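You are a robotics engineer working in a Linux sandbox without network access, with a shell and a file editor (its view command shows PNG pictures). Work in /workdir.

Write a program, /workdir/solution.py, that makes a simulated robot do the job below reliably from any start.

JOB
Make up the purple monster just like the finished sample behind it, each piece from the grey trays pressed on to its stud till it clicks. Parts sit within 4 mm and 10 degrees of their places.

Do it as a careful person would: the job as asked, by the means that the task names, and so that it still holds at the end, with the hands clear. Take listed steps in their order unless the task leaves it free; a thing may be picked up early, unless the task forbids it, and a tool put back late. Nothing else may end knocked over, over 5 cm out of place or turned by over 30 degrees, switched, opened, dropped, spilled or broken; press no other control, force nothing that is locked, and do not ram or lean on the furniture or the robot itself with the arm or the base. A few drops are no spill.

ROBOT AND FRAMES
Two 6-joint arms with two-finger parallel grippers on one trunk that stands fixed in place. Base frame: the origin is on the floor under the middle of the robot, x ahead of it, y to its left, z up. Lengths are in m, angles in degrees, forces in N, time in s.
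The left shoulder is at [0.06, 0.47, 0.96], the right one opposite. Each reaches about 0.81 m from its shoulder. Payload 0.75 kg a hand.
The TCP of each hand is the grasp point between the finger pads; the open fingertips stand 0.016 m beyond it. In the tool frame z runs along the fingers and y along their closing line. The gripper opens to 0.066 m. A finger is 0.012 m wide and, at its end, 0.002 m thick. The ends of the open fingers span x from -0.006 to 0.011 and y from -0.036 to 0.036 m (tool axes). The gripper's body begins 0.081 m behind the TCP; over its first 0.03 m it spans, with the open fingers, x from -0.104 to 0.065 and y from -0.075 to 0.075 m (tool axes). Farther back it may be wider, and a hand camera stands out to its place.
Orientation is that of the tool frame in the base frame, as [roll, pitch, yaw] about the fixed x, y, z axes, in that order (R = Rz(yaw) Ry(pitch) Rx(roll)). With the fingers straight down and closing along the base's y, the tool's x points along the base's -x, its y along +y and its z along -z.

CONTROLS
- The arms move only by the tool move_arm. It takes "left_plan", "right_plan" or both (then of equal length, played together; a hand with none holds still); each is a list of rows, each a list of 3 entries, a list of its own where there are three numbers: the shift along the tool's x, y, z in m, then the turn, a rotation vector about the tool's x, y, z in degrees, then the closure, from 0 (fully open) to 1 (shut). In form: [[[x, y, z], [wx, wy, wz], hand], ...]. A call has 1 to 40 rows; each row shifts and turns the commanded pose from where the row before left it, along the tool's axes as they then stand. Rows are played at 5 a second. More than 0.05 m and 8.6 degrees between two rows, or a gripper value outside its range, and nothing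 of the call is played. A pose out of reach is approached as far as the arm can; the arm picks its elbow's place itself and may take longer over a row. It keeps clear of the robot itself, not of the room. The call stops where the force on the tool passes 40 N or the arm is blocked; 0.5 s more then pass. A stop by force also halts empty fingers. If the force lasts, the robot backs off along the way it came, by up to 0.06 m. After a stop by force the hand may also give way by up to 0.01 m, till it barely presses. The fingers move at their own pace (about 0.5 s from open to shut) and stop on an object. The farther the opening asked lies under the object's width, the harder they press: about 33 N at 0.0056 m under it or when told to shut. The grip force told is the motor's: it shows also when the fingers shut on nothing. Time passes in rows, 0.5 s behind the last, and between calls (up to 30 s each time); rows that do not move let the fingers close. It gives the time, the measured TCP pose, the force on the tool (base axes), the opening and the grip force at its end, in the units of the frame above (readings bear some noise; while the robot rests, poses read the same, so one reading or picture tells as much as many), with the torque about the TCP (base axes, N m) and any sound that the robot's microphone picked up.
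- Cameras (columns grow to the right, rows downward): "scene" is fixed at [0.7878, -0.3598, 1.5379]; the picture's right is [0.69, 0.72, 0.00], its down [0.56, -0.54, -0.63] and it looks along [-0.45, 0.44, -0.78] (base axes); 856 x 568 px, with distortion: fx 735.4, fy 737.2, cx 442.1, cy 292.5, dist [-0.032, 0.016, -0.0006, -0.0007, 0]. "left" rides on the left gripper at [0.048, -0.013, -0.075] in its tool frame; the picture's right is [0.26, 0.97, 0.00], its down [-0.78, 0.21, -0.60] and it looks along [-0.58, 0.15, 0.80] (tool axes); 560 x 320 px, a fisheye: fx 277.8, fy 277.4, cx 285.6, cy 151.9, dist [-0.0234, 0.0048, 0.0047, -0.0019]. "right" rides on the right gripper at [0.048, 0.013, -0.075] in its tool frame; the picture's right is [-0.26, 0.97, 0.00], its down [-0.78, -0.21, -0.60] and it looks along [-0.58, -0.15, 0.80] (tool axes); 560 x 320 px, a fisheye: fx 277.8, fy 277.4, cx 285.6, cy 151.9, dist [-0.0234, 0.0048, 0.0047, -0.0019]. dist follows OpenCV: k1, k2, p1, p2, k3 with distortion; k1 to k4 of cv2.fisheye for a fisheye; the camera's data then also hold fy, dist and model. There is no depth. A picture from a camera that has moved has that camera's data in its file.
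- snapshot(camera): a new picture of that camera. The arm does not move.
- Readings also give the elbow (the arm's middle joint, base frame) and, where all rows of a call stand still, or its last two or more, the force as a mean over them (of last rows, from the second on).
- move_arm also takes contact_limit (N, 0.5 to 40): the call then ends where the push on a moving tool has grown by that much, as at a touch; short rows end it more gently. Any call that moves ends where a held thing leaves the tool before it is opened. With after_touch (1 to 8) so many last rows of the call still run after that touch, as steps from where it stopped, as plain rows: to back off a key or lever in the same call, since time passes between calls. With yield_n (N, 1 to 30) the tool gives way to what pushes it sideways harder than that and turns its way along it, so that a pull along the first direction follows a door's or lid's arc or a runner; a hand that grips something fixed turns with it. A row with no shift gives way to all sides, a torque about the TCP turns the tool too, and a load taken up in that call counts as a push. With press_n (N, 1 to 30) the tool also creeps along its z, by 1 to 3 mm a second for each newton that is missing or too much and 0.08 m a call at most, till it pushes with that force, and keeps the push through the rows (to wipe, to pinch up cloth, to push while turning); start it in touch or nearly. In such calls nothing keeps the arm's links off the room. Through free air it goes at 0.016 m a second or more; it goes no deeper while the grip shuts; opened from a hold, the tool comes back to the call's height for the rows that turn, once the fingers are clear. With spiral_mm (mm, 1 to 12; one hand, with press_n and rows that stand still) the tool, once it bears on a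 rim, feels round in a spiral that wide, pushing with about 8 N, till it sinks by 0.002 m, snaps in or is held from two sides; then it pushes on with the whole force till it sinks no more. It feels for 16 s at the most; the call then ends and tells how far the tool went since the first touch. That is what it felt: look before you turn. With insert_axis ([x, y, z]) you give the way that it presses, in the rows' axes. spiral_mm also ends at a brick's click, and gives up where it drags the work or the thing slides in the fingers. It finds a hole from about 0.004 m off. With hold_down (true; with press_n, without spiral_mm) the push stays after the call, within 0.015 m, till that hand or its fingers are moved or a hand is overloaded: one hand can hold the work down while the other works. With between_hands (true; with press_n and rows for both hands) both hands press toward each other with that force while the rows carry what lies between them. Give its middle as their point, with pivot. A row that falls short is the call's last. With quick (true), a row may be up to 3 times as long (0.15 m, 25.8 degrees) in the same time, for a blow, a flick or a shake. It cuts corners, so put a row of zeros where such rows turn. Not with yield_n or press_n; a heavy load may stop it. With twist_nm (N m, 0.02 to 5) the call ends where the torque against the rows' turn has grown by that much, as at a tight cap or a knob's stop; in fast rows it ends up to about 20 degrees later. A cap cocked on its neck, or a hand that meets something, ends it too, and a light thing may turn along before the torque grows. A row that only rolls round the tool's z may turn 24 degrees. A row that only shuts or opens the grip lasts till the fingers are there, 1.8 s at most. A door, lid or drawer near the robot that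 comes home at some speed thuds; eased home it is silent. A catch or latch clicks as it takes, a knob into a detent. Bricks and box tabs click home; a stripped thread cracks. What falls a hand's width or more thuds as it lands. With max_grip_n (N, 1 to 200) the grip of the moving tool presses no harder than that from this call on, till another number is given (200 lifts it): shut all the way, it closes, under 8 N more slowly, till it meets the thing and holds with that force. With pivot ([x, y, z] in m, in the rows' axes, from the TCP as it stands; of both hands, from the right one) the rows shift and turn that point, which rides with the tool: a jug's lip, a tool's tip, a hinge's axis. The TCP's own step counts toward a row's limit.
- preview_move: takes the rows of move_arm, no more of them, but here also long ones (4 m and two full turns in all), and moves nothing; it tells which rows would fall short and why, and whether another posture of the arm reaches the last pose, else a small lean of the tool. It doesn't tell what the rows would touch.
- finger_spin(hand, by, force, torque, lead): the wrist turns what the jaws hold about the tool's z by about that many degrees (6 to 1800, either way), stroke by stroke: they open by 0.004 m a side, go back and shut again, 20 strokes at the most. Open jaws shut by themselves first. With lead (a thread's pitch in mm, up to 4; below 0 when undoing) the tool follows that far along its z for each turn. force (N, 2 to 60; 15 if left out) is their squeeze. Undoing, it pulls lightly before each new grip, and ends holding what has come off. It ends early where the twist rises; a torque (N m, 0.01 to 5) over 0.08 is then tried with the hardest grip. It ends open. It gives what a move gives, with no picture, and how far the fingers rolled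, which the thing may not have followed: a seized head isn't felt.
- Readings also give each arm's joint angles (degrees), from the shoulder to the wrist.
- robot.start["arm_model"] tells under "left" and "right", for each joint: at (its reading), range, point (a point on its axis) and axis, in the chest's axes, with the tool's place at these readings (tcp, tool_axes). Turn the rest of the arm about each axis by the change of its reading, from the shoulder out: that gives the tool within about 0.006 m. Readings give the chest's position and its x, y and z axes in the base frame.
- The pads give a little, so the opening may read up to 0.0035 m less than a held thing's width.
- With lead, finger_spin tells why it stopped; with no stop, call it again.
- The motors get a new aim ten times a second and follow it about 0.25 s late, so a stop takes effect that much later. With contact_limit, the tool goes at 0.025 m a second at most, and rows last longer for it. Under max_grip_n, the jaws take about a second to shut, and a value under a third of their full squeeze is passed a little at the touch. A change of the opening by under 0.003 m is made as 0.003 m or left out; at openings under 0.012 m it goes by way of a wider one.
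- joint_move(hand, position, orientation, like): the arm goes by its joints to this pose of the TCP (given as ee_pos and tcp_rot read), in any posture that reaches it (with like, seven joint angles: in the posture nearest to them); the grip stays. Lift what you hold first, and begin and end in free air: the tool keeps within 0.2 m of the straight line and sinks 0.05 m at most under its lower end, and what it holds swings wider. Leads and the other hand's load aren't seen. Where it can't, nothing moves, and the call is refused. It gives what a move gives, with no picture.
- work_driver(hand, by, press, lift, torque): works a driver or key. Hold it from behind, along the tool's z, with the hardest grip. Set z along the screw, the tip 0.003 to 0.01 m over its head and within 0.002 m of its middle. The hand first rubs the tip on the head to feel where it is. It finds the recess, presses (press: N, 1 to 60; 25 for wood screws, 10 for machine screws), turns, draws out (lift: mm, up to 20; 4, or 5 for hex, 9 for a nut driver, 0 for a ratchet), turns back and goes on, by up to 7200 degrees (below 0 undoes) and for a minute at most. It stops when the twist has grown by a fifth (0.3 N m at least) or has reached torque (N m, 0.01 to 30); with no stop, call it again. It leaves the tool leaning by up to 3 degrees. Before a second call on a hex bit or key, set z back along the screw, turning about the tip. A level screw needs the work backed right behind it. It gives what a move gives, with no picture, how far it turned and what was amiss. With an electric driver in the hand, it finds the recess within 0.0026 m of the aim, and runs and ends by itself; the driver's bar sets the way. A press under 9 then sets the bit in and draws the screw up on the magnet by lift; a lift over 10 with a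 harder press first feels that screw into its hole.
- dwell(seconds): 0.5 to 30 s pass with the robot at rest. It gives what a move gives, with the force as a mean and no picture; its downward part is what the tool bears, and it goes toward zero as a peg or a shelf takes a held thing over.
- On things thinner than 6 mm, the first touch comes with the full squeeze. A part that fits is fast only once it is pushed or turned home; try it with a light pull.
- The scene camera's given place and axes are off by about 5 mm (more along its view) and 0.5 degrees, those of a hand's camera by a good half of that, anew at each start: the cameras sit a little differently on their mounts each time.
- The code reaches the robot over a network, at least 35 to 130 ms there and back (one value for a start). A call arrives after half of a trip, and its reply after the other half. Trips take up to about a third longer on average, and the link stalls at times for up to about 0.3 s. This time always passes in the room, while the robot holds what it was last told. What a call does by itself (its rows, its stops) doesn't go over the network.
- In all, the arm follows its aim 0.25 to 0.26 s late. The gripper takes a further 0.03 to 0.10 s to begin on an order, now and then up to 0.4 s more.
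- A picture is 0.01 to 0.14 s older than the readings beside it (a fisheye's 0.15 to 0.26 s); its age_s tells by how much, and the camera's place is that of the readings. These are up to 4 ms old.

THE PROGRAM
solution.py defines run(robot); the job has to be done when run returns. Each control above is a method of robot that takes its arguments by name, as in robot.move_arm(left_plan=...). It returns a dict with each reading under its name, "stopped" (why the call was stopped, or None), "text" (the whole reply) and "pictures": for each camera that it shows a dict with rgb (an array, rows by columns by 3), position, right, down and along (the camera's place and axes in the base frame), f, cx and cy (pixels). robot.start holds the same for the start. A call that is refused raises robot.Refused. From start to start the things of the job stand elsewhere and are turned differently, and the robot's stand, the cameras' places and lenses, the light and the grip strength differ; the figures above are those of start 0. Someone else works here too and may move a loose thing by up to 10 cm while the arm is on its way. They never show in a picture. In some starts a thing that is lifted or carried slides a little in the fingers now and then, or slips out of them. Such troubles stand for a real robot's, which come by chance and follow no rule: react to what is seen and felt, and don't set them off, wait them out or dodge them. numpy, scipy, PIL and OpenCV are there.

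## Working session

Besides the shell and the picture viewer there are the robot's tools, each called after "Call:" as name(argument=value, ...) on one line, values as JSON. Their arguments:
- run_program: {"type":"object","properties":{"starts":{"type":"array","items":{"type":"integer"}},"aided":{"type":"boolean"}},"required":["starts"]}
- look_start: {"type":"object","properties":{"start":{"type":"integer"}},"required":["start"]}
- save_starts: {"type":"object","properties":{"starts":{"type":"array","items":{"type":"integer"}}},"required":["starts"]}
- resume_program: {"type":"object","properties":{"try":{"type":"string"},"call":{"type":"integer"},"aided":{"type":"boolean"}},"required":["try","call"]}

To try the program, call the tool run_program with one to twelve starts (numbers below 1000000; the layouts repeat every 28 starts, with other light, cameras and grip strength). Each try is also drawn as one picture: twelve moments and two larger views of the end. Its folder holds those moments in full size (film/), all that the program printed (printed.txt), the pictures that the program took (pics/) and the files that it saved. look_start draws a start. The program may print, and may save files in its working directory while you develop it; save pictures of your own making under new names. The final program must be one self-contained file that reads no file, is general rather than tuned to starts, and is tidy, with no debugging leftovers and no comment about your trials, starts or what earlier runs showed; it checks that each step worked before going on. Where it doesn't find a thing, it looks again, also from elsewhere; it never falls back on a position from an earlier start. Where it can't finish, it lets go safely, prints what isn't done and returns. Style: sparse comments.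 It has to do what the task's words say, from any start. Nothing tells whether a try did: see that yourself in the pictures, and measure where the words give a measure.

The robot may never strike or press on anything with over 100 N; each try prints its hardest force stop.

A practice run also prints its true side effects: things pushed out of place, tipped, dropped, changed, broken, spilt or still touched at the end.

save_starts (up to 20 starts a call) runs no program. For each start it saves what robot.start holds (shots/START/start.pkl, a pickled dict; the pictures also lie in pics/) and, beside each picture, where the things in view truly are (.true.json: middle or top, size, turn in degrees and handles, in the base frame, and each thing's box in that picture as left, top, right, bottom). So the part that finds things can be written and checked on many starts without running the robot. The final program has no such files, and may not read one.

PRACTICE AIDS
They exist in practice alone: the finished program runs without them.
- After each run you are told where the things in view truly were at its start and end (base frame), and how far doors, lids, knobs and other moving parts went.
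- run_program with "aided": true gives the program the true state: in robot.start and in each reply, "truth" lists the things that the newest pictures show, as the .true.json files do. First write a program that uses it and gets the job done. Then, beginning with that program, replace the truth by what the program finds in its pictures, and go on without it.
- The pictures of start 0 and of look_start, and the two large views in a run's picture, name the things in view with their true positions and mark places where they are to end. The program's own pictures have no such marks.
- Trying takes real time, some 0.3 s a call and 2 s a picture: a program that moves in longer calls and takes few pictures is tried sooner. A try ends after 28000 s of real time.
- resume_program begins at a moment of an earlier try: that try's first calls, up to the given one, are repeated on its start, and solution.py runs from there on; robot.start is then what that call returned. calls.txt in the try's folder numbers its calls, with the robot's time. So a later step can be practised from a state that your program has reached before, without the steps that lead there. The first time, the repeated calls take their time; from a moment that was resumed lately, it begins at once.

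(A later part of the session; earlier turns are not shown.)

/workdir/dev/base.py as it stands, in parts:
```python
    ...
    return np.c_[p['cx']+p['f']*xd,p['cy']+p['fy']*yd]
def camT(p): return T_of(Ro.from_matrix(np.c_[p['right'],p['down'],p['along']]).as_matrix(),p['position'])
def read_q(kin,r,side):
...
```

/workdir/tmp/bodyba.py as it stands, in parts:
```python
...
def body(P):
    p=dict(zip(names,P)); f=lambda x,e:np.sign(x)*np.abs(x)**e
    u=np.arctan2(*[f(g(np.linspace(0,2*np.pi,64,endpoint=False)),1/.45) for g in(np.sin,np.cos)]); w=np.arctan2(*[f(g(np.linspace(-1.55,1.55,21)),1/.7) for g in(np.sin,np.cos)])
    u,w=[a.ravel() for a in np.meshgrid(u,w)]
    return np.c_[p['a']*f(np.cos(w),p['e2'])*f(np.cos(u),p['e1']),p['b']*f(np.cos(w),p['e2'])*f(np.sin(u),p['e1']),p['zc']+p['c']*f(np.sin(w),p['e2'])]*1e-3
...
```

```bash
mkdir -p /workdir/src && cd /workdir/src && cat > a_geometry.py <<'EOF'
"""Builds the purple monster from the pieces in the grey trays."""
import cv2
import numpy as np
from scipy.spatial import ConvexHull
from scipy.spatial.transform import Rotation

MM = 1e-3
DEG = np.pi / 180
EX, EY, EZ = np.eye(3)
DOWN = np.diag([-1.0, 1.0, -1.0])
TABLE_Z = 0.75
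TRAY_Z = 0.754


# ---------------------------------------------------------------- geometry

def norm(v):
    return np.linalg.norm(v, axis=-1)


def unit(v):
    return v / (norm(v)[..., None] + 1e-12)


def turn(vector):
    return cv2.Rodrigues(np.asarray(vector, float))[0]


def turn_of(R):
    return Rotation.from_matrix(R[:3, :3]).as_rotvec()


def pose(R=np.eye(3), p=(0, 0, 0)):
    T = np.eye(4)
    T[:3, :3], T[:3, 3] = R, p
    return T


def inverse(T):
    return pose(T[:3, :3].T, -T[:3, :3].T @ T[:3, 3])


def apply(T, X):
    return np.asarray(X) @ T[:3, :3].T + T[:3, 3]


def shifted(T, offset):
    return pose(T[:3, :3], T[:3, 3] + offset)


def adjoint(T):
    A = np.zeros((6, 6))
    A[:3, :3] = A[3:, 3:] = T[:3, :3]
    A[3:, :3] = np.cross(T[:3, 3], T[:3, :3].T).T
    return A


def axes_along(z):
    """A rotation whose z axis is z and whose y axis is level."""
    y = unit(np.cross(EZ, z)) if abs(z[2]) < 0.999 else EY
    x = unit(np.cross(y, z))
    return np.c_[x, np.cross(z, x), z]


def heading(v):
    return np.arctan2(v[1], v[0])


def level(angle):
    return np.array([np.cos(angle), np.sin(angle), 0])


def wrap(angle):
    return (angle + np.pi) % (2 * np.pi) - np.pi


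def between(A, B, share):
    R = turn(turn_of(B[:3, :3] @ A[:3, :3].T) * share) @ A[:3, :3]
    return pose(R, A[:3, 3] + (B[:3, 3] - A[:3, 3]) * share)


def apart(A, B):
    return norm(A[:3, 3] - B[:3, 3]), norm(turn_of(A[:3, :3].T @ B[:3, :3]))


def revolve(profile, n):
    """Points of a body turned about z; the profile lists (z, radius) in mm."""
    z, r = np.array(profile, float).T * MM
    a = np.arange(n) * 2 * np.pi / n
    return np.c_[np.outer(r, np.cos(a)).ravel(), np.outer(r, np.sin(a)).ravel(), np.repeat(z, n)]


def corners(xs, ys, zs):
    return np.array([(x, y, z) for x in xs for y in ys for z in zs]) * MM


class Solid:
    """A convex part, in the frame of its owner."""

    def __init__(self, points, colours=(), rough=None, noise=0.5, margin=1 * MM, facing=None):
        self.points, self.colours, self.noise = points, tuple(colours), noise
        self.margin, self.facing = margin, facing
        self.planes = np.unique(ConvexHull(points if rough is None else rough).equations.round(6), axis=0)
        self.centre = (points.min(0) + points.max(0)) / 2
        self.radius = norm(points - self.centre).max()

    def hides(self, eye, X, beyond=False):
        """Which of the sight lines from eye to the points X pass through this part."""
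        hidden = np.zeros(len(X), bool)
        near = norm(np.cross(unit(X - eye), self.centre - eye)) < self.radius + self.margin
        if near.any():
            slope = (X[near] - eye) @ self.planes[:, :3].T + 1e-12
            t = (self.margin - self.planes[:, :3] @ eye - self.planes[:, 3]) / slope
            enter = np.where(slope < 0, t, 0).max(1)
            hidden[near] = enter < np.minimum(np.where(slope > 0, t, 9).min(1), 9 if beyond else 1)
        return hidden


# ---------------------------------------------------------------- shapes

# Outlines of the pieces in mm, from the socket to the far end.
PROFILES = {
    'leg': [(.3, 7.9), (.4, 10.6), (2.3, 12.6), (5, 13.3), (48, 13.2), (51.7, 13.5), (55, 12.2), (57.8, 9.8),
            (59.5, 6.6), (60.3, 3.3), (60.7, .3)],
    'arm': [(.3, 5.9), (.5, 8), (1.9, 9.6), (4, 10.3), (47, 10.6), (49.7, 10), (52.1, 8.8), (54.1, 7.1),
            (55.3, 4.8), (56, 2.4), (56.5, .3)],
    'horn': [(0, 6), (1.1, 8.2), (4, 9.9), (8, 10.5), (16, 10.3), (24.2, 8.7), (32.1, 5.5), (38.8, 1.9), (40.9, .4)],
    'ear': [(.2, 5.9), (1, 8.2), (3, 11), (7.8, 12.4), (13, 12.6), (16.5, 11.8), (19.7, 10.4), (22.4, 8.4),
            (24.3, 5.7), (25.4, 2.9), (26, .3)],
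    'big eye': [(.3, 5.7), (2.5, 8.5), (5.2, 10.8), (8.5, 12.7), (12.3, 13), (15.8, 11.6), (18.7, 9.4),
                (21.3, 6.9), (23, 3.6), (23.5, .3)],
    'small eye': [(.3, 5.3), (4.7, 7.7), (6.9, 9.3), (9.7, 10.1), (12.5, 9.9), (15.1, 8.9), (17.2, 7.1),
                  (19, 5.1), (20.1, 2.7), (20.5, .3)],
    'nose': [(.4, 5.1), (3.4, 7.6), (5.5, 8.5), (7.9, 8.8), (10.3, 8.5), (12.5, 7.7), (14.5, 6.4), (15.8, 4.4),
             (16.7, 2.3), (17, .3)],
    'button': [(0, 8.5), (1.5, 9.5), (10.5, 9.8), (12, 8.5)],
}

# The sample: each piece's kind and colours, and its stud on the body (mm; y toward the head, z up).
DESIGN = {
    'yellow-handed arm': ('arm', ('purple', 'yellow'), (-58.7, -16.9, 20.7), -EX),
    'red-handed arm': ('arm', ('purple', 'red'), (58.7, -16.9, 20.7), EX),
    'red-footed leg': ('leg', ('teal', 'red'), (-25, -71.8, 20.7), -EY),
    'yellow-footed leg': ('leg', ('teal', 'yellow'), (25, -71.8, 20.7), -EY),
    'first horn': ('horn', ('yellow',), (-25.1, 71.8, 20.7), EY),
    'second horn': ('horn', ('yellow',), (25.1, 71.8, 20.7), EY),
    'first ear': ('ear', ('green',), (-58.7, 35.5, 20.7), -EX),
    'second ear': ('ear', ('green',), (58.7, 35.5, 20.7), EX),
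    'blue button': ('button', ('blue',), (-19.05, -42.6, 45), EZ),
    'orange button': ('button', ('orange',), (19.05, -42.6, 45), EZ),
    'nose': ('nose', ('pink',), (0, 5.6, 45), EZ),
    'big eye': ('big eye', ('white',), (0, 40.8, 45), EZ),
    'first small eye': ('small eye', ('white',), (-34.1, 29.6, 44.6), EZ),
    'second small eye': ('small eye', ('white',), (34.1, 29.6, 44.6), EZ),
}
PIN_LENGTH = 7.2 * MM


def stud_pose(name):
    return pose(axes_along(DESIGN[name][3]), np.array(DESIGN[name][2]) * MM)


def cushion(around, rings):
    def power(x, e):
        return np.sign(x) * np.abs(x) ** e

    def spread(a, e):
        return np.arctan2(power(np.sin(a), e), power(np.cos(a), e))

    u, w = np.meshgrid(spread(np.arange(around) * 2 * np.pi / around, 2.2),
                       spread(np.linspace(-1.55, 1.55, rings), 1.4))
    ring = power(np.cos(w.ravel()), 0.48)
    return np.c_[57.26 * ring * power(np.cos(u.ravel()), 0.17), 71.53 * ring * power(np.sin(u.ravel()), 0.17),
                 20.69 + 22.16 * power(np.sin(w.ravel()), 0.48)] * MM


def stud_solids(name):
    T = stud_pose(name)
    return [Solid(apply(T, revolve(profile, 24)), ['not purple'], apply(T, revolve(profile, 8)), 0.4, 0.7 * MM, T[:3, 2])
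            for profile in ([(-1.2, 6.7), (0, 6.4)], [(0, 2.77), (5.9, 2.77), (7.2, 1.57)])]


def finger_solids(side):
    """One finger with its carriage, measured from the middle of its pad's face."""
    blade = np.r_[corners((-2, 7.85), (.1, 2.4), [16.9]), corners((-23.7, 20.7), (6, 27.8), [-45])]
    carriage = corners((-28, 22), (4, 50), (-42, -85))
    return [Solid(blade * [1, side, 1], ['dark'], noise=0.4, margin=1.2 * MM), Solid(carriage * [1, side, 1])]


CUSHION = Solid(cushion(64, 21), ['purple'], cushion(24, 9), noise=1.0, margin=-1.5 * MM)
STUDS = {name: stud_solids(name) for name in DESIGN}
FINGERS = {side: finger_solids(side) for side in (-1, 1)}
HOUSING = Solid(corners((-125, 75), (-75, 75), (-75, -260)))
EOF
cat > b_vision.py <<'EOF'


# ---------------------------------------------------------------- pictures

# hue, hue tolerance, least saturation
HUES = {'purple': (269, 24, .36), 'teal': (177, 18, .45), 'yellow': (45, 11, .52), 'red': (1, 12, .48),
        'green': (83, 20, .45), 'pink': (335, 14, .40), 'blue': (221, 12, .42), 'orange': (20, 10, .55)}
CHROMA = np.array([[1, -1, 0], [.577, .577, -1.155], [.2, .2, .2]], np.float32)


def sample(image, U):
    U = U.astype(np.float32)
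    return cv2.remap(image, U[..., 0], U[..., 1], cv2.INTER_LINEAR, borderMode=cv2.BORDER_REPLICATE)


def told_pose(picture):
    axes = np.c_[picture['right'], picture['down'], picture['along']]
    return pose(Rotation.from_matrix(axes).as_matrix(), picture['position'])


class View:
    """One picture with its lens; points are in the camera's frame."""

    def __init__(self, picture):
        self.fisheye = picture.get('model') == 'fisheye'
        self.focus = np.array([picture['f'], picture.get('fy', picture['f'])])
        self.middle = np.array([picture['cx'], picture['cy']])
        self.dist = np.array(picture.get('dist', np.zeros(5)), float)
        self.rgb = cv2.GaussianBlur(picture['rgb'].astype(np.float32) / 255, (0, 0), 0.6)
        self.hsv = cv2.split(cv2.cvtColor(self.rgb, cv2.COLOR_RGB2HSV))
        self.size = np.array(self.rgb.shape[1::-1])
        self.masks = {}

    def swell(self, angle):
        return 1 + sum(k * angle ** (2 * i + 2) for i, k in enumerate(self.dist[:4]))

    def project(self, Y):
        if self.fisheye:
            r = norm(Y[..., :2]) + 1e-12
            angle = np.minimum(np.arctan2(r, Y[..., 2]), 1.35)
            return self.middle + self.focus * Y[..., :2] * (angle * self.swell(angle) / r)[..., None]
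        x = Y[..., :2] / np.maximum(Y[..., 2:], 1e-3)
        r2 = np.minimum((x * x).sum(-1), 1)[..., None]
        skew = self.dist[[3, 2]]
        x = x * (1 + self.dist[0] * r2 + self.dist[1] * r2 ** 2 + 2 * (x @ skew)[..., None]) + r2 * skew
        return self.middle + self.focus * x

    def rays(self, U):
        x = (np.atleast_2d(U) - self.middle) / self.focus
        if self.fisheye:
            angle = r = norm(x) + 1e-12
            for _ in range(5):
                angle = r / self.swell(angle)
            return np.c_[x * (np.sin(angle) / r)[:, None], np.cos(angle)]
        return unit(np.c_[cv2.undistortPoints(x[:, None], np.eye(3), self.dist)[:, 0], np.ones(len(x))])

    def within(self, U, border=5):
        return ((U > border) & (U < self.size - 1 - border)).all(-1)

    def mask(self, *colours):
        if colours not in self.masks:
            hue, saturation, value = self.hsv
            if len(colours) > 1:
                m = np.max([self.mask(c) for c in colours], 0)
            elif colours[0] == 'not purple':
                m = 1 - self.mask('purple')
            elif colours[0] == 'dark':
                m = (value < 0.5) & (saturation < 0.35)
            elif colours[0] == 'white':
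                m = (saturation < 0.22) & (value > 0.55)
            else:
                middle, tolerance, least = HUES[colours[0]]
                m = (np.abs((hue - middle + 180) % 360 - 180) < tolerance) & (saturation > least) & (value > 0.14)
            self.masks[colours] = m.astype(np.float32)
        return self.masks[colours]

    def outline(self, solid, T):
        """Points of the solid on its outline, their pixels and the outward normals there."""
        Y = apply(T, solid.points)
        flat = Y @ axes_along(unit(apply(T, solid.centre)))
        if flat[:, 2].min() < 0.005:
            return np.zeros((0, 3)), np.zeros((0, 2)), np.zeros((0, 2))
        ring = cv2.convexHull((1000 * flat[:, :2] / flat[:, 2:]).astype(np.float32), returnPoints=False)[:, 0]
        ring = np.r_[ring, ring[0]]
        run = np.r_[0, np.cumsum(norm(np.diff(unit(Y[ring]), axis=0)))]
        count = int(np.clip(run[-1] * self.focus[0] / 2, 12, 240))
        at = np.arange(count) * run[-1] / count
        X = np.stack([np.interp(at, run, solid.points[ring, k]) for k in range(3)], 1)
        U = self.project(apply(T, X))
        N = unit(np.roll(U, -1, 0) - np.roll(U, 1, 0))[:, ::-1] * [1, -1]
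        return X, U, N * np.sign(((U - U.mean(0)) * N).sum())

    def strips(self, image, U, N, steps):
        P = U[:, None] + N[:, None] * steps[:, None]
        along = (N[:, ::-1] * [-1, 1])[:, None]
        return (sample(image, P - along) + sample(image, P) + sample(image, P + along)) / 3

    def edges(self, colours, U, N, reach):
        """Where the colours end along each normal, to a fraction of a pixel, and which of these are clear."""
        steps = np.arange(-reach - 4, reach + 4.1, 0.5)
        total = np.pad(np.cumsum(self.strips(self.mask(*colours), U, N, steps), 1), ((0, 0), (1, 0)))
        j = np.arange(8, len(steps) - 8)
        score = (2 * total[:, j] - total[:, j - 8] - total[:, j + 8]) / 8
        best = np.argmax(score - 0.15 * (steps[j] / reach) ** 2, 1)
        E = U + N * (steps[j][best] - 0.25)[:, None]
        for _ in range(2):
            c = self.strips(self.rgb, E, N, np.arange(-4, 4.1, 0.5))
            if colours[0] not in ('white', 'dark'):
                c = c @ CHROMA.T
            outer = c[:, -4:].mean(1)
            step = c[:, :4].mean(1) - outer
            share = np.einsum('ijk,ik->ij', c[:, 4:-4] - outer[:, None], step) / (norm(step)[:, None] ** 2 + 1e-9)
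            E = E + N * (np.clip(share, -0.1, 1.1).sum(1) / 2 - 2.25)[:, None]
        return E, (score[np.arange(len(U)), best] > 0.55) & (norm(step) > 0.06) & self.within(E)

    def planes(self, E, N):
        """Normals of the planes through the lens that touch the outline at E."""
        M = unit(np.cross(self.rays(E), self.rays(E + N[:, ::-1] * [-1, 1])))
        return M * np.sign((M * self.rays(E + N)).sum(1))[:, None]

    def match(self, colours, U, N, shifts, depth):
        """How well an outline parts its colours from the rest, at each shift."""
        P = U[None] + shifts[:, None]
        mask = self.mask(*colours)
        return ((sample(mask, P - N * depth) - sample(mask, P + N * depth)) * self.within(P, 0)).mean(1)
EOF
cat > c_belief.py <<'EOF'


# ---------------------------------------------------------------- belief

class Belief:
    """One Kalman filter over the arms' errors, the cameras' mounts and the poses of all things."""

    def __init__(self):
        self.P = np.zeros((0, 0))
        self.members = []

    def add(self, member, spread):
        index = len(self.P) + np.arange(len(spread))
        self.P = np.pad(self.P, (0, len(spread)))
        self.P[index, index] = np.square(spread)
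        self.members.append(member)
        return index

    def fade(self, index, share, covariance):
        self.P[index] *= np.reshape(share, (-1, 1))
        self.P[:, index] *= share
        self.P[np.ix_(index, index)] += covariance

    def fit(self, measure, rounds):
        """measure(round) gives the information matrix and gradient of a measurement at the present estimate."""
        total = np.zeros(len(self.P))
        for k in range(rounds):
            H, g = measure(k)
            after = np.linalg.solve(np.eye(len(H)) + self.P @ H, self.P)
            step = after @ (H @ total - g) - total
            total += step
            for member in self.members:
                member.step(step[member.index])
        self.P = (after + after.T) / 2


class Numbers:
    def __init__(self, belief, values, spread):
        self.values = np.array(values, float)
        self.index = belief.add(self, spread)

    def step(self, change):
        self.values += change


def spread(degrees, mm):
    return np.r_[np.ones(3) * degrees * DEG, np.ones(3) * mm * MM]


class Frame:
    """An uncertain pose on a parent frame; its errors are a turn and a shift in its own axes."""

    def __init__(self, belief, T, errors, parent=None):
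        self.belief, self.T, self.parent = belief, T, parent
        self.index = belief.add(self, errors)

    def step(self, change):
        self.T = self.T @ pose(turn(change[:3]), change[3:])

    def linear(self):
        """The pose in the room and its twist for each error in the belief."""
        T, J = self.parent.linear() if self.parent else (np.eye(4), np.zeros((6, len(self.belief.P))))
        T = T @ self.T
        J[:, self.index] += adjoint(T)
        return T, J

    @property
    def world(self):
        return self.parent.world @ self.T if self.parent else self.T

    def loosen(self, errors, keep=1.0):
        """Adds errors that are given in the parent's axes; keep is the share of the old ones that stays."""
        A = adjoint(pose(self.T[:3, :3].T)) * errors
        self.belief.fade(self.index, keep, A @ A.T)

    def put(self, T, errors, parent=None):
        self.T, self.parent = T, parent
        self.loosen(errors, 0.0)

    def hang_on(self, parent):
        T, J = self.linear()
        self.T, self.parent = T, parent
        if parent:
            above, moves = parent.linear()
            self.T, J = inverse(above) @ T, J - moves
        F = np.eye(len(self.belief.P))
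        F[self.index] = adjoint(inverse(T)) @ J
        self.belief.P = F @ self.belief.P @ F.T

    def tie(self, points, normals, offsets, error, other=None):
        """Tells the belief that these points of the frame lie on these planes of the other frame, or of the room."""
        def measure(_):
            T, J = self.linear()
            if other:
                above, moves = other.linear()
                T, J = inverse(above) @ T, adjoint(inverse(above)) @ (J - moves)
            X = apply(T, points)
            A = np.c_[np.cross(X, normals), normals] @ J / error
            return A.T @ A, A.T @ ((X * normals).sum(1) - offsets) / error

        normals = np.array(normals, float)
        self.belief.fit(measure, 2)


class Sight:
    """Sets the belief by one picture. Parts are (frame, solid, place of the solid in the frame)."""

    def __init__(self, view, camera, parts):
        self.view, self.camera, self.parts = view, camera, parts
        self.belief = camera.belief
        self.support = {}

    def places(self):
        lens = inverse(self.camera.world)
        frames = {frame: lens @ frame.world for frame in {part[0] for part in self.parts}}
        return [frames[frame] @ place for frame, _, place in self.parts]

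    def in_sight(self, solid, T, places):
        """The stretches of a solid's outline that the picture should show."""
        centre = apply(T, solid.centre)
        turned_away = solid.facing is not None and -unit(centre) @ T[:3, :3] @ solid.facing < 0.25
        reach = solid.radius / norm(centre) * self.view.focus[0]
        if turned_away or not self.view.within(self.view.project(centre), -reach):
            return np.zeros((0, 3)), np.zeros((0, 2)), np.zeros((0, 2))
        X, U, N = self.view.outline(solid, T)
        Y = apply(T, X)
        ok = self.view.within(U) & (Y[:, 2] > 0.3 * norm(Y))
        if solid.colours == ('dark',):
            ok &= X[:, 2] > -22 * MM
        for (_, other, _), place in zip(self.parts, places):
            middle = apply(place, other.centre)
            gap = norm(np.cross(unit(centre), middle)) - solid.radius * norm(middle) / norm(centre)
            if other is not solid and ok.any() and gap < other.radius + 0.01:
                back = inverse(place)
                blends = other.colours == ('dark',) or other.colours == solid.colours
                ok[ok] = ~other.hides(back[:3, 3], apply(back, Y[ok]), blends)
        return X[ok], U[ok], N[ok]

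    def information(self, frame, X, M, noise, N=None, softness=1e3):
        """The information in points X of a frame that lie on the planes M through the lens."""
        lens, lens_moves = self.camera.linear()
        T, moves = frame.linear()
        X, M = apply(T, X), M @ lens[:3, :3].T
        scale = self.view.focus[0] / norm(X - lens[:3, 3])
        r = ((X - lens[:3, 3]) * M).sum(1) * scale
        A = np.c_[np.cross(X, M), M] * scale[:, None]
        weight = 1 / (1 + (r / softness) ** 2) / noise ** 2
        if N is not None:
            # An outline may as a whole look a little swollen or shifted.
            weight *= min(1, 60 / len(r))
            A = np.c_[A, 0.3 * N, np.full(len(r), 0.6)]
        H, g = A.T @ (A * weight[:, None]), A.T @ (weight * r)
        if N is not None:
            K = H[:6, 6:] @ np.linalg.inv(H[6:, 6:] + np.eye(3))
            H, g = H[:6, :6] - K @ H[6:, :6], g[:6] - K @ g[6:]
        J = moves - lens_moves
        return J.T @ H @ J, J.T @ g, r

    def capture(self, frame):
        """Finds a thing anywhere within its uncertainty and moves the belief there."""
        places = self.places()
        solid, T = next((part[1], T) for part, T in zip(self.parts, places) if part[0] is frame)
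        X, U, N = self.in_sight(solid, T, places)
        if len(X) < 10:
            return
        middle, at = X.mean(0), self.view.project(apply(T, X.mean(0)))
        lens, lens_moves = self.camera.linear()
        world, moves = frame.linear()
        M = self.view.planes(np.array([at, at]), np.eye(2)) @ lens[:3, :3].T
        point = apply(world, middle)
        A = np.c_[np.cross(point, M), M] @ (moves - lens_moves) * self.view.focus[0] / norm(point - lens[:3, 3])
        S = A @ self.belief.P @ A.T + 4 * np.eye(2)
        if np.trace(S) < 12:
            return
        size = solid.radius / norm(apply(T, solid.centre)) * self.view.focus[0]
        span = np.minimum(3.5 * np.sqrt(np.diag(S)) + 3, 110)
        grid = np.meshgrid(*[np.arange(-s, s + 0.1, max(1, s / 30)) for s in span])
        shifts = np.stack(grid, -1).reshape(-1, 2)
        few = slice(None, None, 1 + len(U) // 70)
        score = self.view.match(solid.colours, U[few], N[few], shifts, np.clip(0.15 * size, 2.5, 12))
        best = np.argmax(score - 0.012 * np.einsum('ij,jk,ik->i', shifts, np.linalg.inv(S), shifts))
        if score[best] > 0.5:
            M = self.view.planes(np.array([at, at]) + shifts[best], np.eye(2))
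            self.belief.fit(lambda _: self.information(frame, np.array([middle, middle]), M, 1.5 + 0.03 * size)[:2], 2)

    def refine(self, frames):
        """Fits the outlines of these frames; support then holds how many points were due and how many fit."""
        reaches, found = (8, 8, 5, 5, 3, 3), []

        def measure(k):
            if k % 2 == 0:
                places = self.places()
                found.clear()
                for (frame, solid, place), T in zip(self.parts, places):
                    if frame in frames and solid.colours:
                        X, U, N = self.in_sight(solid, T, places)
                        if len(X) >= 4:
                            small = solid.facing is not None
                            E, ok = self.view.edges(solid.colours, U, N, min(reaches[k], 4) if small else reaches[k])
                            found.append((frame, solid, apply(place, X[ok]), E[ok], N[ok], len(X)))
            H, g = np.zeros_like(self.belief.P), np.zeros(len(self.belief.P))
            self.support = {}
            for frame, solid, X, E, N, due in found:
                count = self.support.setdefault(frame, np.zeros(2))
                count[0] += due
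                if len(X) >= max(4, 0.2 * due):
                    dH, dg, r = self.information(frame, X, self.view.planes(E, N), solid.noise, N,
                                                 solid.noise * reaches[k] / 2)
                    H, g = H + dH, g + dg
                    count[1] += (np.abs(r) < 1 + solid.noise).sum()
            return H, g

        self.belief.fit(measure, len(reaches))
        self.found = found
EOF
cat > d_arm.py <<'EOF'


# ---------------------------------------------------------------- arms

JOINTS = [0, 1, 3, 4, 5, 6]
FULL_WIDTH = 0.066


class Chain:
    """An arm's nominal kinematics."""

    def __init__(self, start, side):
        model = start['arm_model'][side]
        chest = np.array([0, 0, start['chest position'][2]])
        self.zero = np.radians(model['at'])[JOINTS]
        self.points = np.array(model['point'])[JOINTS] + chest
        self.axes = unit(np.array(model['axis'])[JOINTS])
        self.limits = np.radians(model['range'])[JOINTS]
        self.tool = pose(Rotation.from_matrix(np.array(model['tool_axes']).T).as_matrix(), model['tcp'] + chest)

    def forward(self, q):
        """The tool's pose, and each joint's axis and a point on it."""
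        R, p, axes, points = np.eye(3), np.zeros(3), [], []
        for axis, point, angle in zip(self.axes, self.points, q - self.zero):
            axes.append(R @ axis)
            points.append(R @ point + p)
            R = R @ turn(axis * angle)
            p = points[-1] - R @ point
        return pose(R, p) @ self.tool, np.array(axes), np.array(points)

    def jacobian(self, q):
        T, axes, points = self.forward(q)
        return T, np.r_[axes.T, np.cross(axes, T[:3, 3] - points).T]

    def solve(self, goal, q):
        """Joint angles near q for a pose, and by how much they miss it."""
        weight = np.r_[[0.2] * 3, [1] * 3]
        for _ in range(40):
            T, J = self.jacobian(q)
            error = np.r_[turn_of(goal[:3, :3] @ T[:3, :3].T), goal[:3, 3] - T[:3, 3]] * weight
            if norm(error) < 1e-6:
                break
            J = J * weight[:, None]
            step = np.linalg.solve(J.T @ J + 1e-6 * np.eye(6), J.T @ error)
            q = np.clip(q + step * min(1, 0.4 / np.abs(step).max()), *self.limits.T)
        return q, norm(error)

    def read(self, T, rough):
        """The joint angles that best agree with a told pose and the told angles."""
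        weight = np.r_[[600] * 3, [1e4] * 3, [600] * 6]
        F, J = self.jacobian(rough)
        error = np.r_[turn_of(T[:3, :3] @ F[:3, :3].T), T[:3, 3] - F[:3, 3], np.zeros(6)]
        return rough + np.linalg.lstsq(np.r_[J, np.eye(6)] * weight[:, None], error * weight, rcond=None)[0]

    def weight(self, q):
        """The torque of gravity on each joint."""
        T, axes, points = self.forward(q)
        masses = [(2, (points[1] + points[2]) / 2, 0.8), (3, (points[2] + points[4]) / 2, 0.75),
                  (6, apply(T, [-0.01, 0, -0.12]), 0.8)]
        torque = np.zeros(6)
        for joints, centre, mass in masses:
            torque[:joints] += (axes * np.cross(centre - points, -9.81 * mass * EZ)).sum(1)[:joints]
        return torque


class Arm:
    """An arm as a frame of the belief, at its true TCP, with the means to move it."""

    def __init__(self, robot, belief, side):
        self.robot, self.belief, self.side = robot, belief, side
        self.chain = Chain(robot.start, side)
        self.shoulder = self.chain.points[1]
        self.base = Frame(belief, pose(p=self.shoulder), spread(0.6, 5))
        self.bend = Numbers(belief, np.r_[np.zeros(6), .0, .05, .07, .3, 1, 0, np.zeros(6)] * DEG,
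                            np.r_[1.5, 1.5, 1.5, 3.5, 3, 3, 0, .1, .15, .7, 1, 1, 0, 0, .1, .3, .3, .3] * DEG)
        self.wobble = Frame(belief, pose(), spread(0.12, 0.4))
        self.q = np.radians(robot.start[side + '_joint angles'])[JOINTS]
        self.take(robot.start)
        told = self.chain.forward(self.q)[0]
        self.told_mount = inverse(told) @ told_pose(robot.start['pictures'][side])
        self.camera = Frame(belief, self.told_mount, spread(0.3, 2.5), self)
        self.command = pose(DOWN, told[:3, 3] + [2.5 * MM, 0, 6 * MM])
        self.grip = 0.0
        self.drag = np.zeros((2, 6))

    def take(self, reply):
        self.reply = reply
        R = Rotation.from_euler('xyz', reply[self.side + '_tcp_rot'], degrees=True).as_matrix()
        rough = np.radians(reply[self.side + '_joint angles'])[JOINTS]
        q = self.chain.read(pose(R, reply[self.side + '_ee_pos']), rough)
        share = np.exp(-np.abs(q - self.q).sum() / (60 * DEG))
        self.wobble.T = between(pose(), self.wobble.T, share)
        self.wobble.loosen(spread(0.12, 0.4) * np.sqrt(1 - share ** 2), share)
        self.q = q
        self.width = reply[self.side + '_grip_width']
        self.force = np.array(reply.get(self.side + '_mean force', reply[self.side + '_contact_force']))

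    def bending(self, q):
        load = self.chain.weight(q)
        return np.c_[np.eye(6), np.diag(load), np.diag(np.tanh(load / 0.1))]

    def true_pose(self, q):
        T = self.chain.forward(q + self.bending(q) @ self.bend.values)[0]
        return self.base.T @ shifted(T, -self.shoulder) @ self.wobble.T

    @property
    def world(self):
        return self.true_pose(self.q)

    def linear(self):
        G = self.bending(self.q)
        T, axes, points = self.chain.forward(self.q + G @ self.bend.values)
        B = self.base.T @ pose(p=-self.shoulder)
        T = B @ T @ self.wobble.T
        J = np.zeros((6, len(self.belief.P)))
        J[:, self.base.index] = adjoint(self.base.T)
        J[:, self.bend.index] = adjoint(B) @ np.r_[axes.T, np.cross(points, axes).T] @ G
        J[:, self.wobble.index] = adjoint(T)
        return T, J

    def solve(self, T, q=None):
        """The readings at which the tool truly has the pose T, and by how much they miss it."""
        q = self.q if q is None else q
        goal = shifted(inverse(self.base.T) @ T @ inverse(self.wobble.T), self.shoulder)
        bent, miss = self.chain.solve(goal, q + self.bending(q) @ self.bend.values)
        for _ in range(3):
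            q = bent - self.bending(q) @ self.bend.values
        return q, miss

    def parts(self):
        return [(self, solid, pose(p=[0, side * self.width / 2, 0])) for side in (-1, 1) for solid in FINGERS[side]]

    def droop(self, q):
        return -self.chain.weight(q) * np.array([0, .19, .17, .2, .2, .2]) * DEG

    def lead(self, q, way):
        """How far ahead of q the motors must be aimed for each joint to get there moving this way (-1 to 1)."""
        friction = (np.array([.18, .1, .15, .2, .2, .2]) + np.array([0, .1, .08, 0, 0, 0]) * np.abs(self.chain.weight(q)))
        learnt = self.drag.mean(0) + way * (self.drag[1] - self.drag[0]) / 2
        return self.droop(q) + way * friction * DEG + learnt

    def play(self, aims, grip=None, still=0, **options):
        """Sends the motors through these joint angles."""
        self.grip = self.grip if grip is None else grip
        rows, at = [], self.command
        for goal in [self.chain.forward(q)[0] for q in aims]:
            distance, angle = apart(at, goal)
            count = int(max(distance / 0.04, angle / (8 * DEG))) + 1
            for T in [between(at, goal, (k + 1) / count) for k in range(count)]:
                step = inverse(at) @ T
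                rows.append([step[:3, 3].tolist(), np.degrees(turn_of(step)).tolist(), self.grip])
                at = T
        rows += [[[0, 0, 0], [0, 0, 0], self.grip]] * still
        self.command = at
        for k in range(0, len(rows), 40):
            self.take(self.robot.move_arm(**{self.side + '_plan': rows[k:k + 40]}, **options))
            if self.reply['stopped']:
                self.command = self.chain.forward(self.q)[0]
                return False
        return True

    def move(self, *goals, step=0.03, still=1, **options):
        """Moves along straight lines through true poses."""
        aims, at, q = [], self.world, self.q
        for goal in goals:
            distance, angle = apart(at, goal)
            count = int(max(distance / step, angle / (7 * DEG))) + 1
            for k in range(count):
                before, q = q, self.solve(between(at, goal, (k + 1) / count), q)[0]
                aims.append(q + self.lead(q, np.clip((q - before) / (0.1 * DEG), -1, 1)))
            at = goal
        if norm(q - self.q) > 1e-3:
            aims.append(q + self.lead(q, 0) * 0.4 + (aims[-1] - q) * 0.6)
        return self.play(aims, still=still, **options)

    def settle(self, T, point=np.zeros(3), tolerance=0.3 * MM, tries=8):
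        """Brings a point of the tool to where it is at the pose T, by the three big joints alone."""
        for k in range(tries):
            now = self.world
            error = apply(T, point) - apply(now, point)
            if norm(error) < tolerance:
                break
            _, axes, points = self.chain.forward(self.q)
            J = np.cross(axes, apply(now, point) - points).T[:, :3]
            wanted = np.r_[np.linalg.solve(J.T @ J + 1e-4 * np.eye(3), J.T @ error), 0, 0, 0]
            way = np.sign(wanted) * (np.abs(wanted) > 0.02 * DEG)
            before = self.q
            self.play([before + wanted + self.lead(before, way)])
            short = np.clip(before + wanted - self.q, -0.3 * DEG, 0.3 * DEG)
            self.drag += 0.6 * short * np.array([way < 0, way > 0])
        self.play([self.q + self.lead(self.q, 0)])
        return k

    def look(self):
        picture = self.robot.snapshot(camera=self.side)['pictures'][self.side]
        self.q = self.chain.read(told_pose(picture) @ inverse(self.told_mount), self.q)
        return View(picture)
EOF
cd /workdir; cat > build.py <<'EOF'
import sys
parts=['src/a_geometry.py','src/b_vision.py','src/c_belief.py','src/d_arm.py']+sys.argv[2:]
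open(sys.argv[1],'w').write(''.join(open(p).read() for p in parts))
EOF
cat > dev/dbg.py <<'EOF'

# ---- development helpers
import pickle, time
np.set_printoptions(precision=2, suppress=True, linewidth=200)
def draw(sight, name=None, scale=1.5):
    v = sight.view
    im = cv2.resize((v.rgb[:, :, ::-1] * 255).astype(np.uint8), None, fx=scale, fy=scale)
    places = sight.places()
    pt = lambda u: tuple(((u + .5) * scale - .5).round().astype(int).tolist())
    for (f, s, _), T in zip(sight.parts, places):
        if s.colours:
            for u in sight.in_sight(s, T, places)[1]: cv2.circle(im, pt(u), 0, (0, 0, 255), -1)
    for f in getattr(sight, 'found', []):
        for u in f[3]: cv2.circle(im, pt(u), 0, (0, 255, 0), -1)
    if name: cv2.imwrite(name, im)
    return im
class Thing(Frame):
    pass
def from_truth(belief, truth, sd=1.0):
    out = {}; names = list(DESIGN)
    for t in sorted(truth, key=lambda t: t['centre'][1]):
        n = t['name'].replace('monster ', '')
        if n == 'body':
            f = Thing(belief, pose(turn(EZ * t['yaw'] * DEG), t['centre'][:2] + [TABLE_Z]), spread(np.array([0, 0, 1]), np.array([sd, sd, 0])))
            f.solids = [CUSHION] + [s for k in STUDS for s in STUDS[k]]; out['body'] = f; continue
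        if n == 'belly button': n = 'orange button' if 'orange button' in names else 'blue button'
        c = [k for k in names if k.endswith(n)]
        if not c: continue
        k = c[0]; names.remove(k); kind, col = DESIGN[k][:2]
        R = turn(EZ * t['yaw'] * DEG) @ turn(-EX * np.pi / 2) if t['tilt'] > 45 else np.eye(3)
        f = Thing(belief, pose(), np.zeros(6)); f.kind = kind
        f.put(pose(R, np.array(t['centre']) - R[:, 2] * t['size'][2] / 2), spread(np.array([.3, .3, 2]), np.array([sd, sd, .3])))
        f.solids = [Solid(revolve(PROFILES[kind], 36), col, revolve(PROFILES[kind], 10))]; out[k] = f
    return out
def observe(arm, view, things, other=None, fingers=False, limit=0.36):
    parts = [(f, s, pose()) for f in things.values() for s in f.solids] + arm.parts()
    if other: parts += other.parts() + [(other, HOUSING, pose())]
    S = Sight(view, arm.camera, parts); eye = arm.camera.world[:3, 3]
    near = [f for f in things.values() if norm(f.world[:3, 3] - eye) < limit]
    if fingers: S.refine([arm])
    for f in sorted(near, key=lambda f: -f.solids[0].radius * (f.solids[0].colours != ('white',))): S.capture(f)
    S.refine(near + [arm] * fingers)
    return S
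EOF
cat > tmp/t1.py <<'EOF'
exec(open('/workdir/tmp/lib.py').read())
D=pickle.load(open('runs/007_start0/log.pkl','rb'))
class R: start=D['start']
B=Belief(); A={s:Arm(R,B,s) for s in('left','right')}; th=from_truth(B,D['start']['truth']); ims=[]
for s in A: S=observe(A[s],View(D['start']['pictures'][s]),th,fingers=True,limit=.5); ims.append(draw(S))
for e in D['log']:
    if e['kind']!='snap': continue
    a=A[e['cam']]; a.take(e['r']); a.q=a.chain.read(told_pose(e['pic'])@inverse(a.told_mount),a.q); T0=a.world; t=time.time()
    S=observe(a,View(e['pic']),th,fingers=True); d=inverse(T0)@a.world
    print(e['tag'],'%.2fs'%(time.time()-t),d[:3,3]/MM,turn_of(d)/DEG,sum(S.support.values())); ims.append(draw(S))
for a in A.values(): print(a.bend.values/DEG,(a.camera.T[:3,3]-a.told_mount[:3,3])/MM)
cv2.imwrite('tmp/z.png',np.vstack([np.hstack([ims[i] for i in r]) for r in((0,4),(9,30))]))
EOF
python build.py tmp/lib.py dev/dbg.py && python tmp/t1.py
```

```text
finger 0.37s [-2.91 -0.68 -1.5 ] [ 0.04  0.27 -0.65] [570. 512.]
finger 0.31s [-0.08 -0.27  0.03] [-0.06  0.01 -0.07] [485. 457.]
finger 0.33s [-0.09 -0.2  -0.11] [-0.    0.04 -0.03] [450. 420.]
finger 0.30s [-0.08 -0.11 -0.06] [-0.02  0.04 -0.04] [397. 372.]
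finger 0.27s [-0.    0.09 -0.13] [0.04 0.01 0.02] [172.  60.]
body 0.30s [-0.07 -0.93 -0.21] [-0.17 -0.24  0.18] [599. 514.]
body 0.30s [-1.51  1.13  0.16] [-0.11 -0.56  0.63] [643. 580.]
body 0.27s [ 0.33 -0.41 -0.11] [-0.11  0.06 -0.05] [591. 503.]
body 0.34s [0.05 0.39 0.44] [ 0.01 -0.06  0.17] [733. 646.]
body 0.34s [0.55 0.11 0.06] [-0.09  0.01 -0.05] [633. 547.]
body 0.29s [-0.89 -0.4  -0.44] [-0.13 -0.25 -0.15] [645. 554.]
body 0.30s [0.66 0.22 0.28] [ 0.12  0.04 -0.09] [615. 532.]
body 0.32s [-0.27  0.2  -0.33] [-0.02 -0.21  0.23] [688. 616.]
body 0.36s [-0.37 -0.13 -0.11] [ 0.13 -0.03  0.21] [682. 594.]
body 0.28s [ 0.   -0.48 -0.01] [ 0.12 -0.04  0.03] [560. 481.]
body 0.31s [ 0.04 -0.38  0.29] [-0.05 -0.12  0.06] [704. 635.]
body 0.28s [ 1.   -0.09 -0.25] [-0.05  0.13 -0.06] [538. 460.]
body 0.36s [ 0.07 -0.13  0.14] [-0.01 -0.07  0.11] [840. 733.]
body 0.31s [-0.05 -0.57 -0.49] [ 0.03 -0.06  0.11] [600. 500.]
body 0.29s [ 0.47  0.34 -0.23] [-0.07  0.02 -0.01] [587. 505.]
body 0.37s [-0.21 -0.13  0.48] [ 0.06 -0.12  0.13] [720. 616.]
face 0.24s [4.13 0.67 1.44] [ 0.11 -0.28  0.08] [506. 356.]
face 0.19s [ 1.13 -0.7  -0.48] [-0.09  0.09  0.02] [501. 338.]
face 0.24s [ 1.02 -0.27  0.81] [ 0.08  0.05 -0.04] [498. 370.]
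face 0.23s [-0.21 -0.22 -0.54] [0.03 0.01 0.08] [527. 360.]
face 0.22s [-0.4  -0.25  0.48] [ 0.33 -0.19  0.02] [519. 364.]
face 0.22s [ 0.91 -0.92  0.72] [ 0.29  0.01 -0.16] [485. 340.]
face 0.20s [ 0.94 -0.9   0.31] [0.2  0.25 0.05] [511. 332.]
face 0.22s [-0.54  0.08  0.14] [-0.01 -0.08  0.01] [507. 371.]
face 0.20s [ 0.83 -0.13  0.65] [0.1  0.1  0.01] [471. 332.]
face 0.20s [ 0.48 -0.02 -0.25] [ 0.07  0.03 -0.02] [516. 308.]
face 0.22s [-0.18 -0.09  0.13] [ 0.01 -0.02  0.04] [486. 333.]
face 0.20s [ 0.13 -0.55 -0.43] [0.12 0.04 0.05] [531. 369.]
face 0.21s [-0.05 -0.18  0.28] [ 0.06 -0.03  0.04] [515. 327.]
face 0.22s [ 0.79 -1.04  0.23] [ 0.16  0.14 -0.02] [509. 353.]
face 0.23s [ 0.18 -0.24 -0.01] [ 0.1   0.05 -0.09] [503. 361.]
face 0.20s [-0.47 -0.97 -0.28] [ 0.11 -0.12  0.03] [514. 344.]
face 0.24s [0.09 0.   0.04] [ 0.01 -0.    0.03] [490. 371.]
face 0.22s [-0.3  -0.41 -0.01] [ 0.06 -0.07  0.07] [493. 376.]
face 0.18s [ 0.55 -0.56  0.27] [0.04 0.13 0.03] [467. 233.]
face 0.21s [-0.67 -0.82 -0.2 ] [ 0.1  -0.04  0.02] [511. 387.]
[ 1.11 -0.34  0.11 -5.    1.57 -1.61  0.   -0.01  0.06  0.11  1.56 -0.05  0.    0.    0.    0.02 -0.21 -0.05] [0.49 2.16 2.01]
[ 0.87  0.67 -0.24 -1.01 -2.89  0.12  0.   -0.01  0.11  0.15  1.    0.02  0.    0.   -0.   -0.   -0.17  0.02] [-1.07  3.42 -1.27]
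```

View /workdir/tmp/z.png

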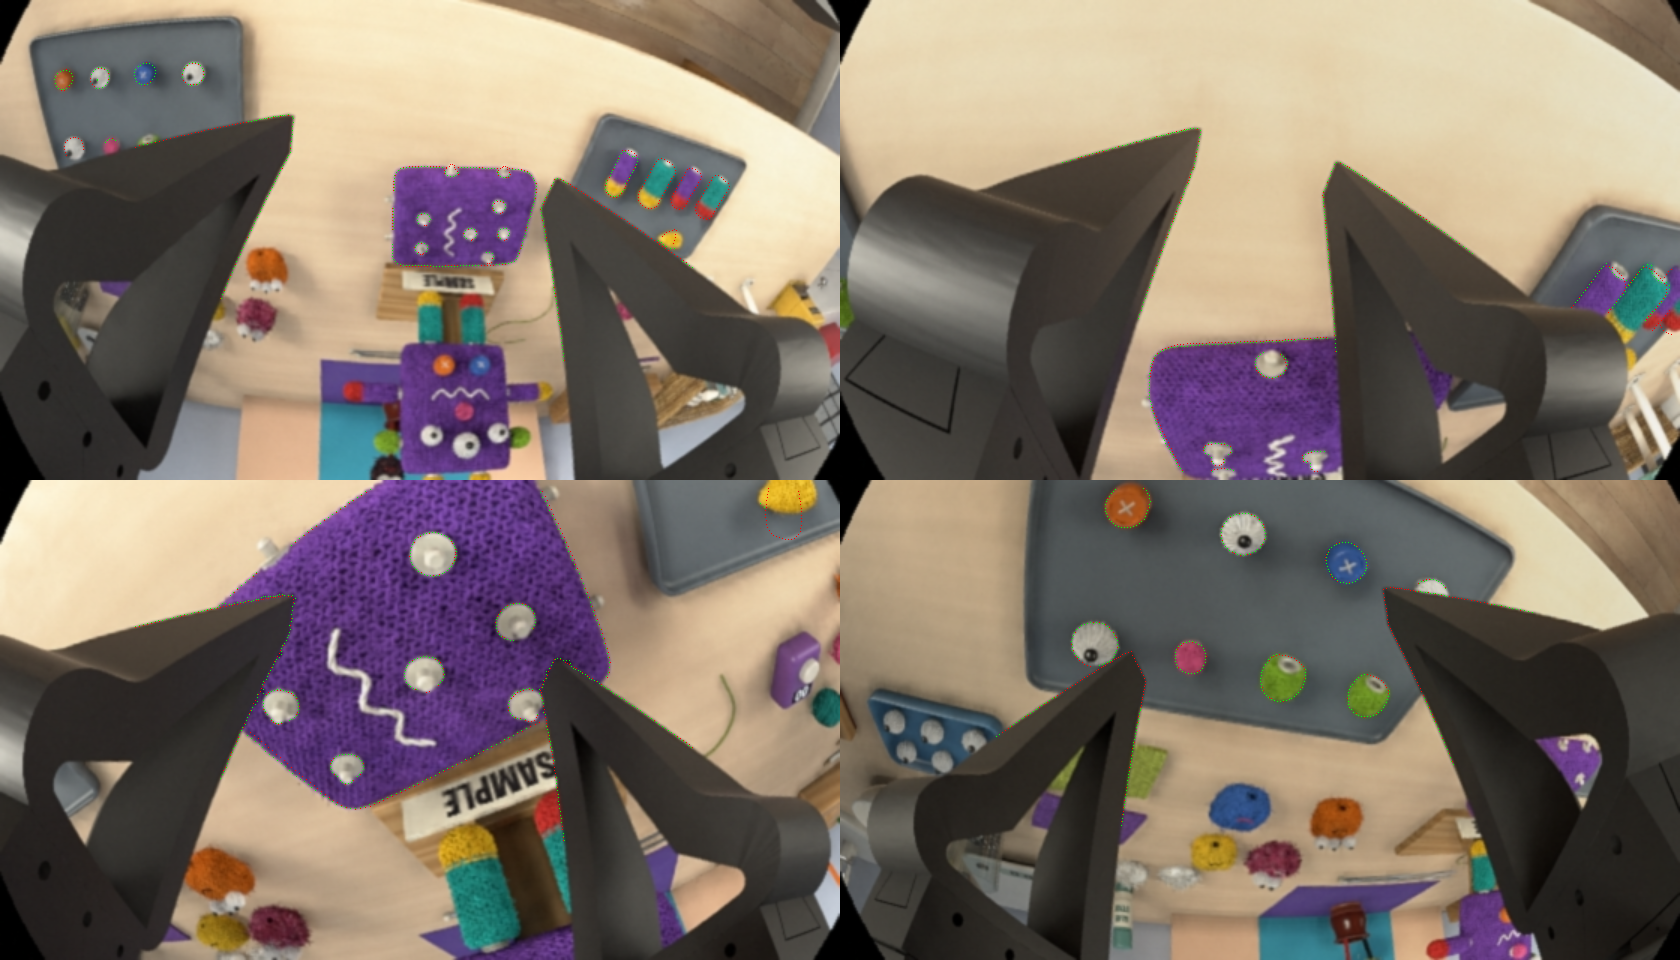

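```bash
cd /workdir; cat > dev/exp.py <<'EOF'

class Lab:
    def __init__(s, robot):
        s.robot = robot; s.B = Belief(); s.L = Arm(robot, s.B, 'left'); s.R = Arm(robot, s.B, 'right')
        s.th = from_truth(s.B, robot.start['truth']); s.n = 0; s.body = s.th['body']
        for k in list(s.th):
            if 'horn' in k: del s.th[k]
        for a in (s.L, s.R): observe(a, View(robot.start['pictures'][a.side]), s.th, fingers=True, limit=.5)
    def look(s, a, tag='', fingers=False, only=None):
        T0 = a.world; b0 = s.body.world
        S = observe(a, a.look(), s.th if only is None else only, s.R if a is s.L else s.L, fingers); d = inverse(T0) @ a.world; e = inverse(b0) @ s.body.world
        draw(S, 'v%02d_%s.png' % (s.n, tag)); print('look', s.n, tag, 'tool', d[:3, 3] / MM, turn_of(d) / DEG, 'body', e[:2, 3] / MM, '%.2f' % (turn_of(e)[2] / DEG)); s.n += 1
        return S
    def calibrate(s):
        s.R.move(pose(DOWN, [0.25, -0.33, 1.02]))
        b = s.body.world[:3, 3]
        for yaw, d, z in ((0, (-.05, 0), .93), (-50, (-.02, .02), .88), (40, (-.03, -.03), .9)):
            s.L.move(pose(turn(EZ * yaw * DEG) @ DOWN, [b[0] + d[0], b[1] + d[1], z]), still=2); s.look(s.L, 'cal', True)
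    def pick(s, name, hold, a=None):
        a = a or s.L; t = s.th[name]; G = lambda: hold(t.world)
        w = 2 * max(r for _, r in PROFILES[t.kind]) * MM
        a.move(shifted(a.world, EZ * max(0, .87 - a.world[2, 3])), shifted(G(), EZ * .07), grip=1 - (w + .014) / FULL_WIDTH, still=2); s.look(a, 'over', True)
        a.move(shifted(G(), EZ * .025), still=2); s.look(a, 'near', True)
        a.move(G(), step=.01); k = a.settle(G()); print('settle', k, (a.world - G())[:3, 3] / MM, turn_of(inverse(G()) @ a.world) / DEG)
        a.play([], grip=1, still=3); print('grip', a.width, a.reply[a.side + '_grasp_force'])
        t.hang_on(a); t.loosen(spread(3, np.array([.5, 2, .5]))); t.tie(np.array([[0, 0, 0], [0, 0, .02]]), [EY, EY], 0, .15 * MM, a)
        print('in hand', t.T[:3, 3] / MM, t.T[:3, 2])
        a.move(shifted(a.world, EZ * .05), still=2); s.look(a, 'held'); print('in hand', t.T[:3, 3] / MM, t.T[:3, 2])
    def rel(s, name, stud=None):
        D = inverse(s.body.world @ stud_pose(stud or name)) @ s.th[name].world
        return '%s %s' % (D[:3, 3] / MM, D[:2, 2] / DEG)
    def goal(s, name, R, gap, stud=None, off=(0, 0)):
        S = s.body.world @ stud_pose(stud or name); t = s.th[name]
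        z = R @ t.T[:3, 2]; w = np.cross(z, S[:3, 2]); R = turn(w) @ R
        return pose(R, apply(S, [off[0], off[1], gap]) - R @ t.T[:3, 3])
    def say(s, a, name, tag, stud=None):
        r = a.reply; txt = [l for l in r['text'].split('\n') if not l.startswith(('left_', 'right_', 'chest', 'time_s', 'truth'))]
        print(tag, s.rel(name, stud), 'F', a.force, 'c-q', (a.chain.solve(a.command, a.q)[0] - a.q) / DEG, 'w', a.width, r['stopped'] or '', ' '.join(txt)[:200])
EOF
cat > dev/e1.py <<'EOF'
def run(robot):
    s = Lab(robot); L = s.L; s.calibrate()
    for name, mode in (('blue button', 0), ('second small eye', 1)):
        R = turn(EZ * -80 * DEG) @ DOWN
        s.pick(name, lambda T: pose(R, T[:3, 3] + EZ * .019)); t = s.th[name]
        R = turn(EZ * -29 * DEG) @ DOWN
        L.move(s.goal(name, R, .035), still=2); s.look(L, 'above'); s.say(L, name, 'above')
        L.move(s.goal(name, R, .011), step=.01); L.settle(s.goal(name, R, .011), t.T[:3, 3]); s.say(L, name, 'hover'); s.look(L, 'hover'); s.say(L, name, 'hover')
        L.settle(s.goal(name, R, .008), t.T[:3, 3]); s.say(L, name, 'close')
        if mode == 0:
            for g in np.arange(6, -13, -1.5):
                q = L.solve(s.goal(name, R, g * MM))[0]; way = np.sign(q - L.q) * [0, 1, 1, 0, 0, 0]
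                L.play([q + L.lead(q, way)]); s.say(L, name, 'g%.1f' % g)
        else:
            L.play([], still=3, press_n=15, spiral_mm=4); s.say(L, name, 'spiral'); print(L.reply['text'][:1500]); print(L.reply.keys())
            L.command = L.chain.forward(L.q)[0]
        s.look(L, 'pushed'); s.say(L, name, 'pushed')
        L.play([L.q + L.lead(L.q, 0)]); L.play([], grip=.5, still=3); t.hang_on(s.body); t.loosen(spread(2, 1))
        L.move(shifted(L.world, EZ * .04), still=2); s.look(L, 'left'); s.say(L, name, 'left')
EOF
python build.py solution.py dev/dbg.py dev/exp.py dev/e1.py
```

```text
(no output)
```

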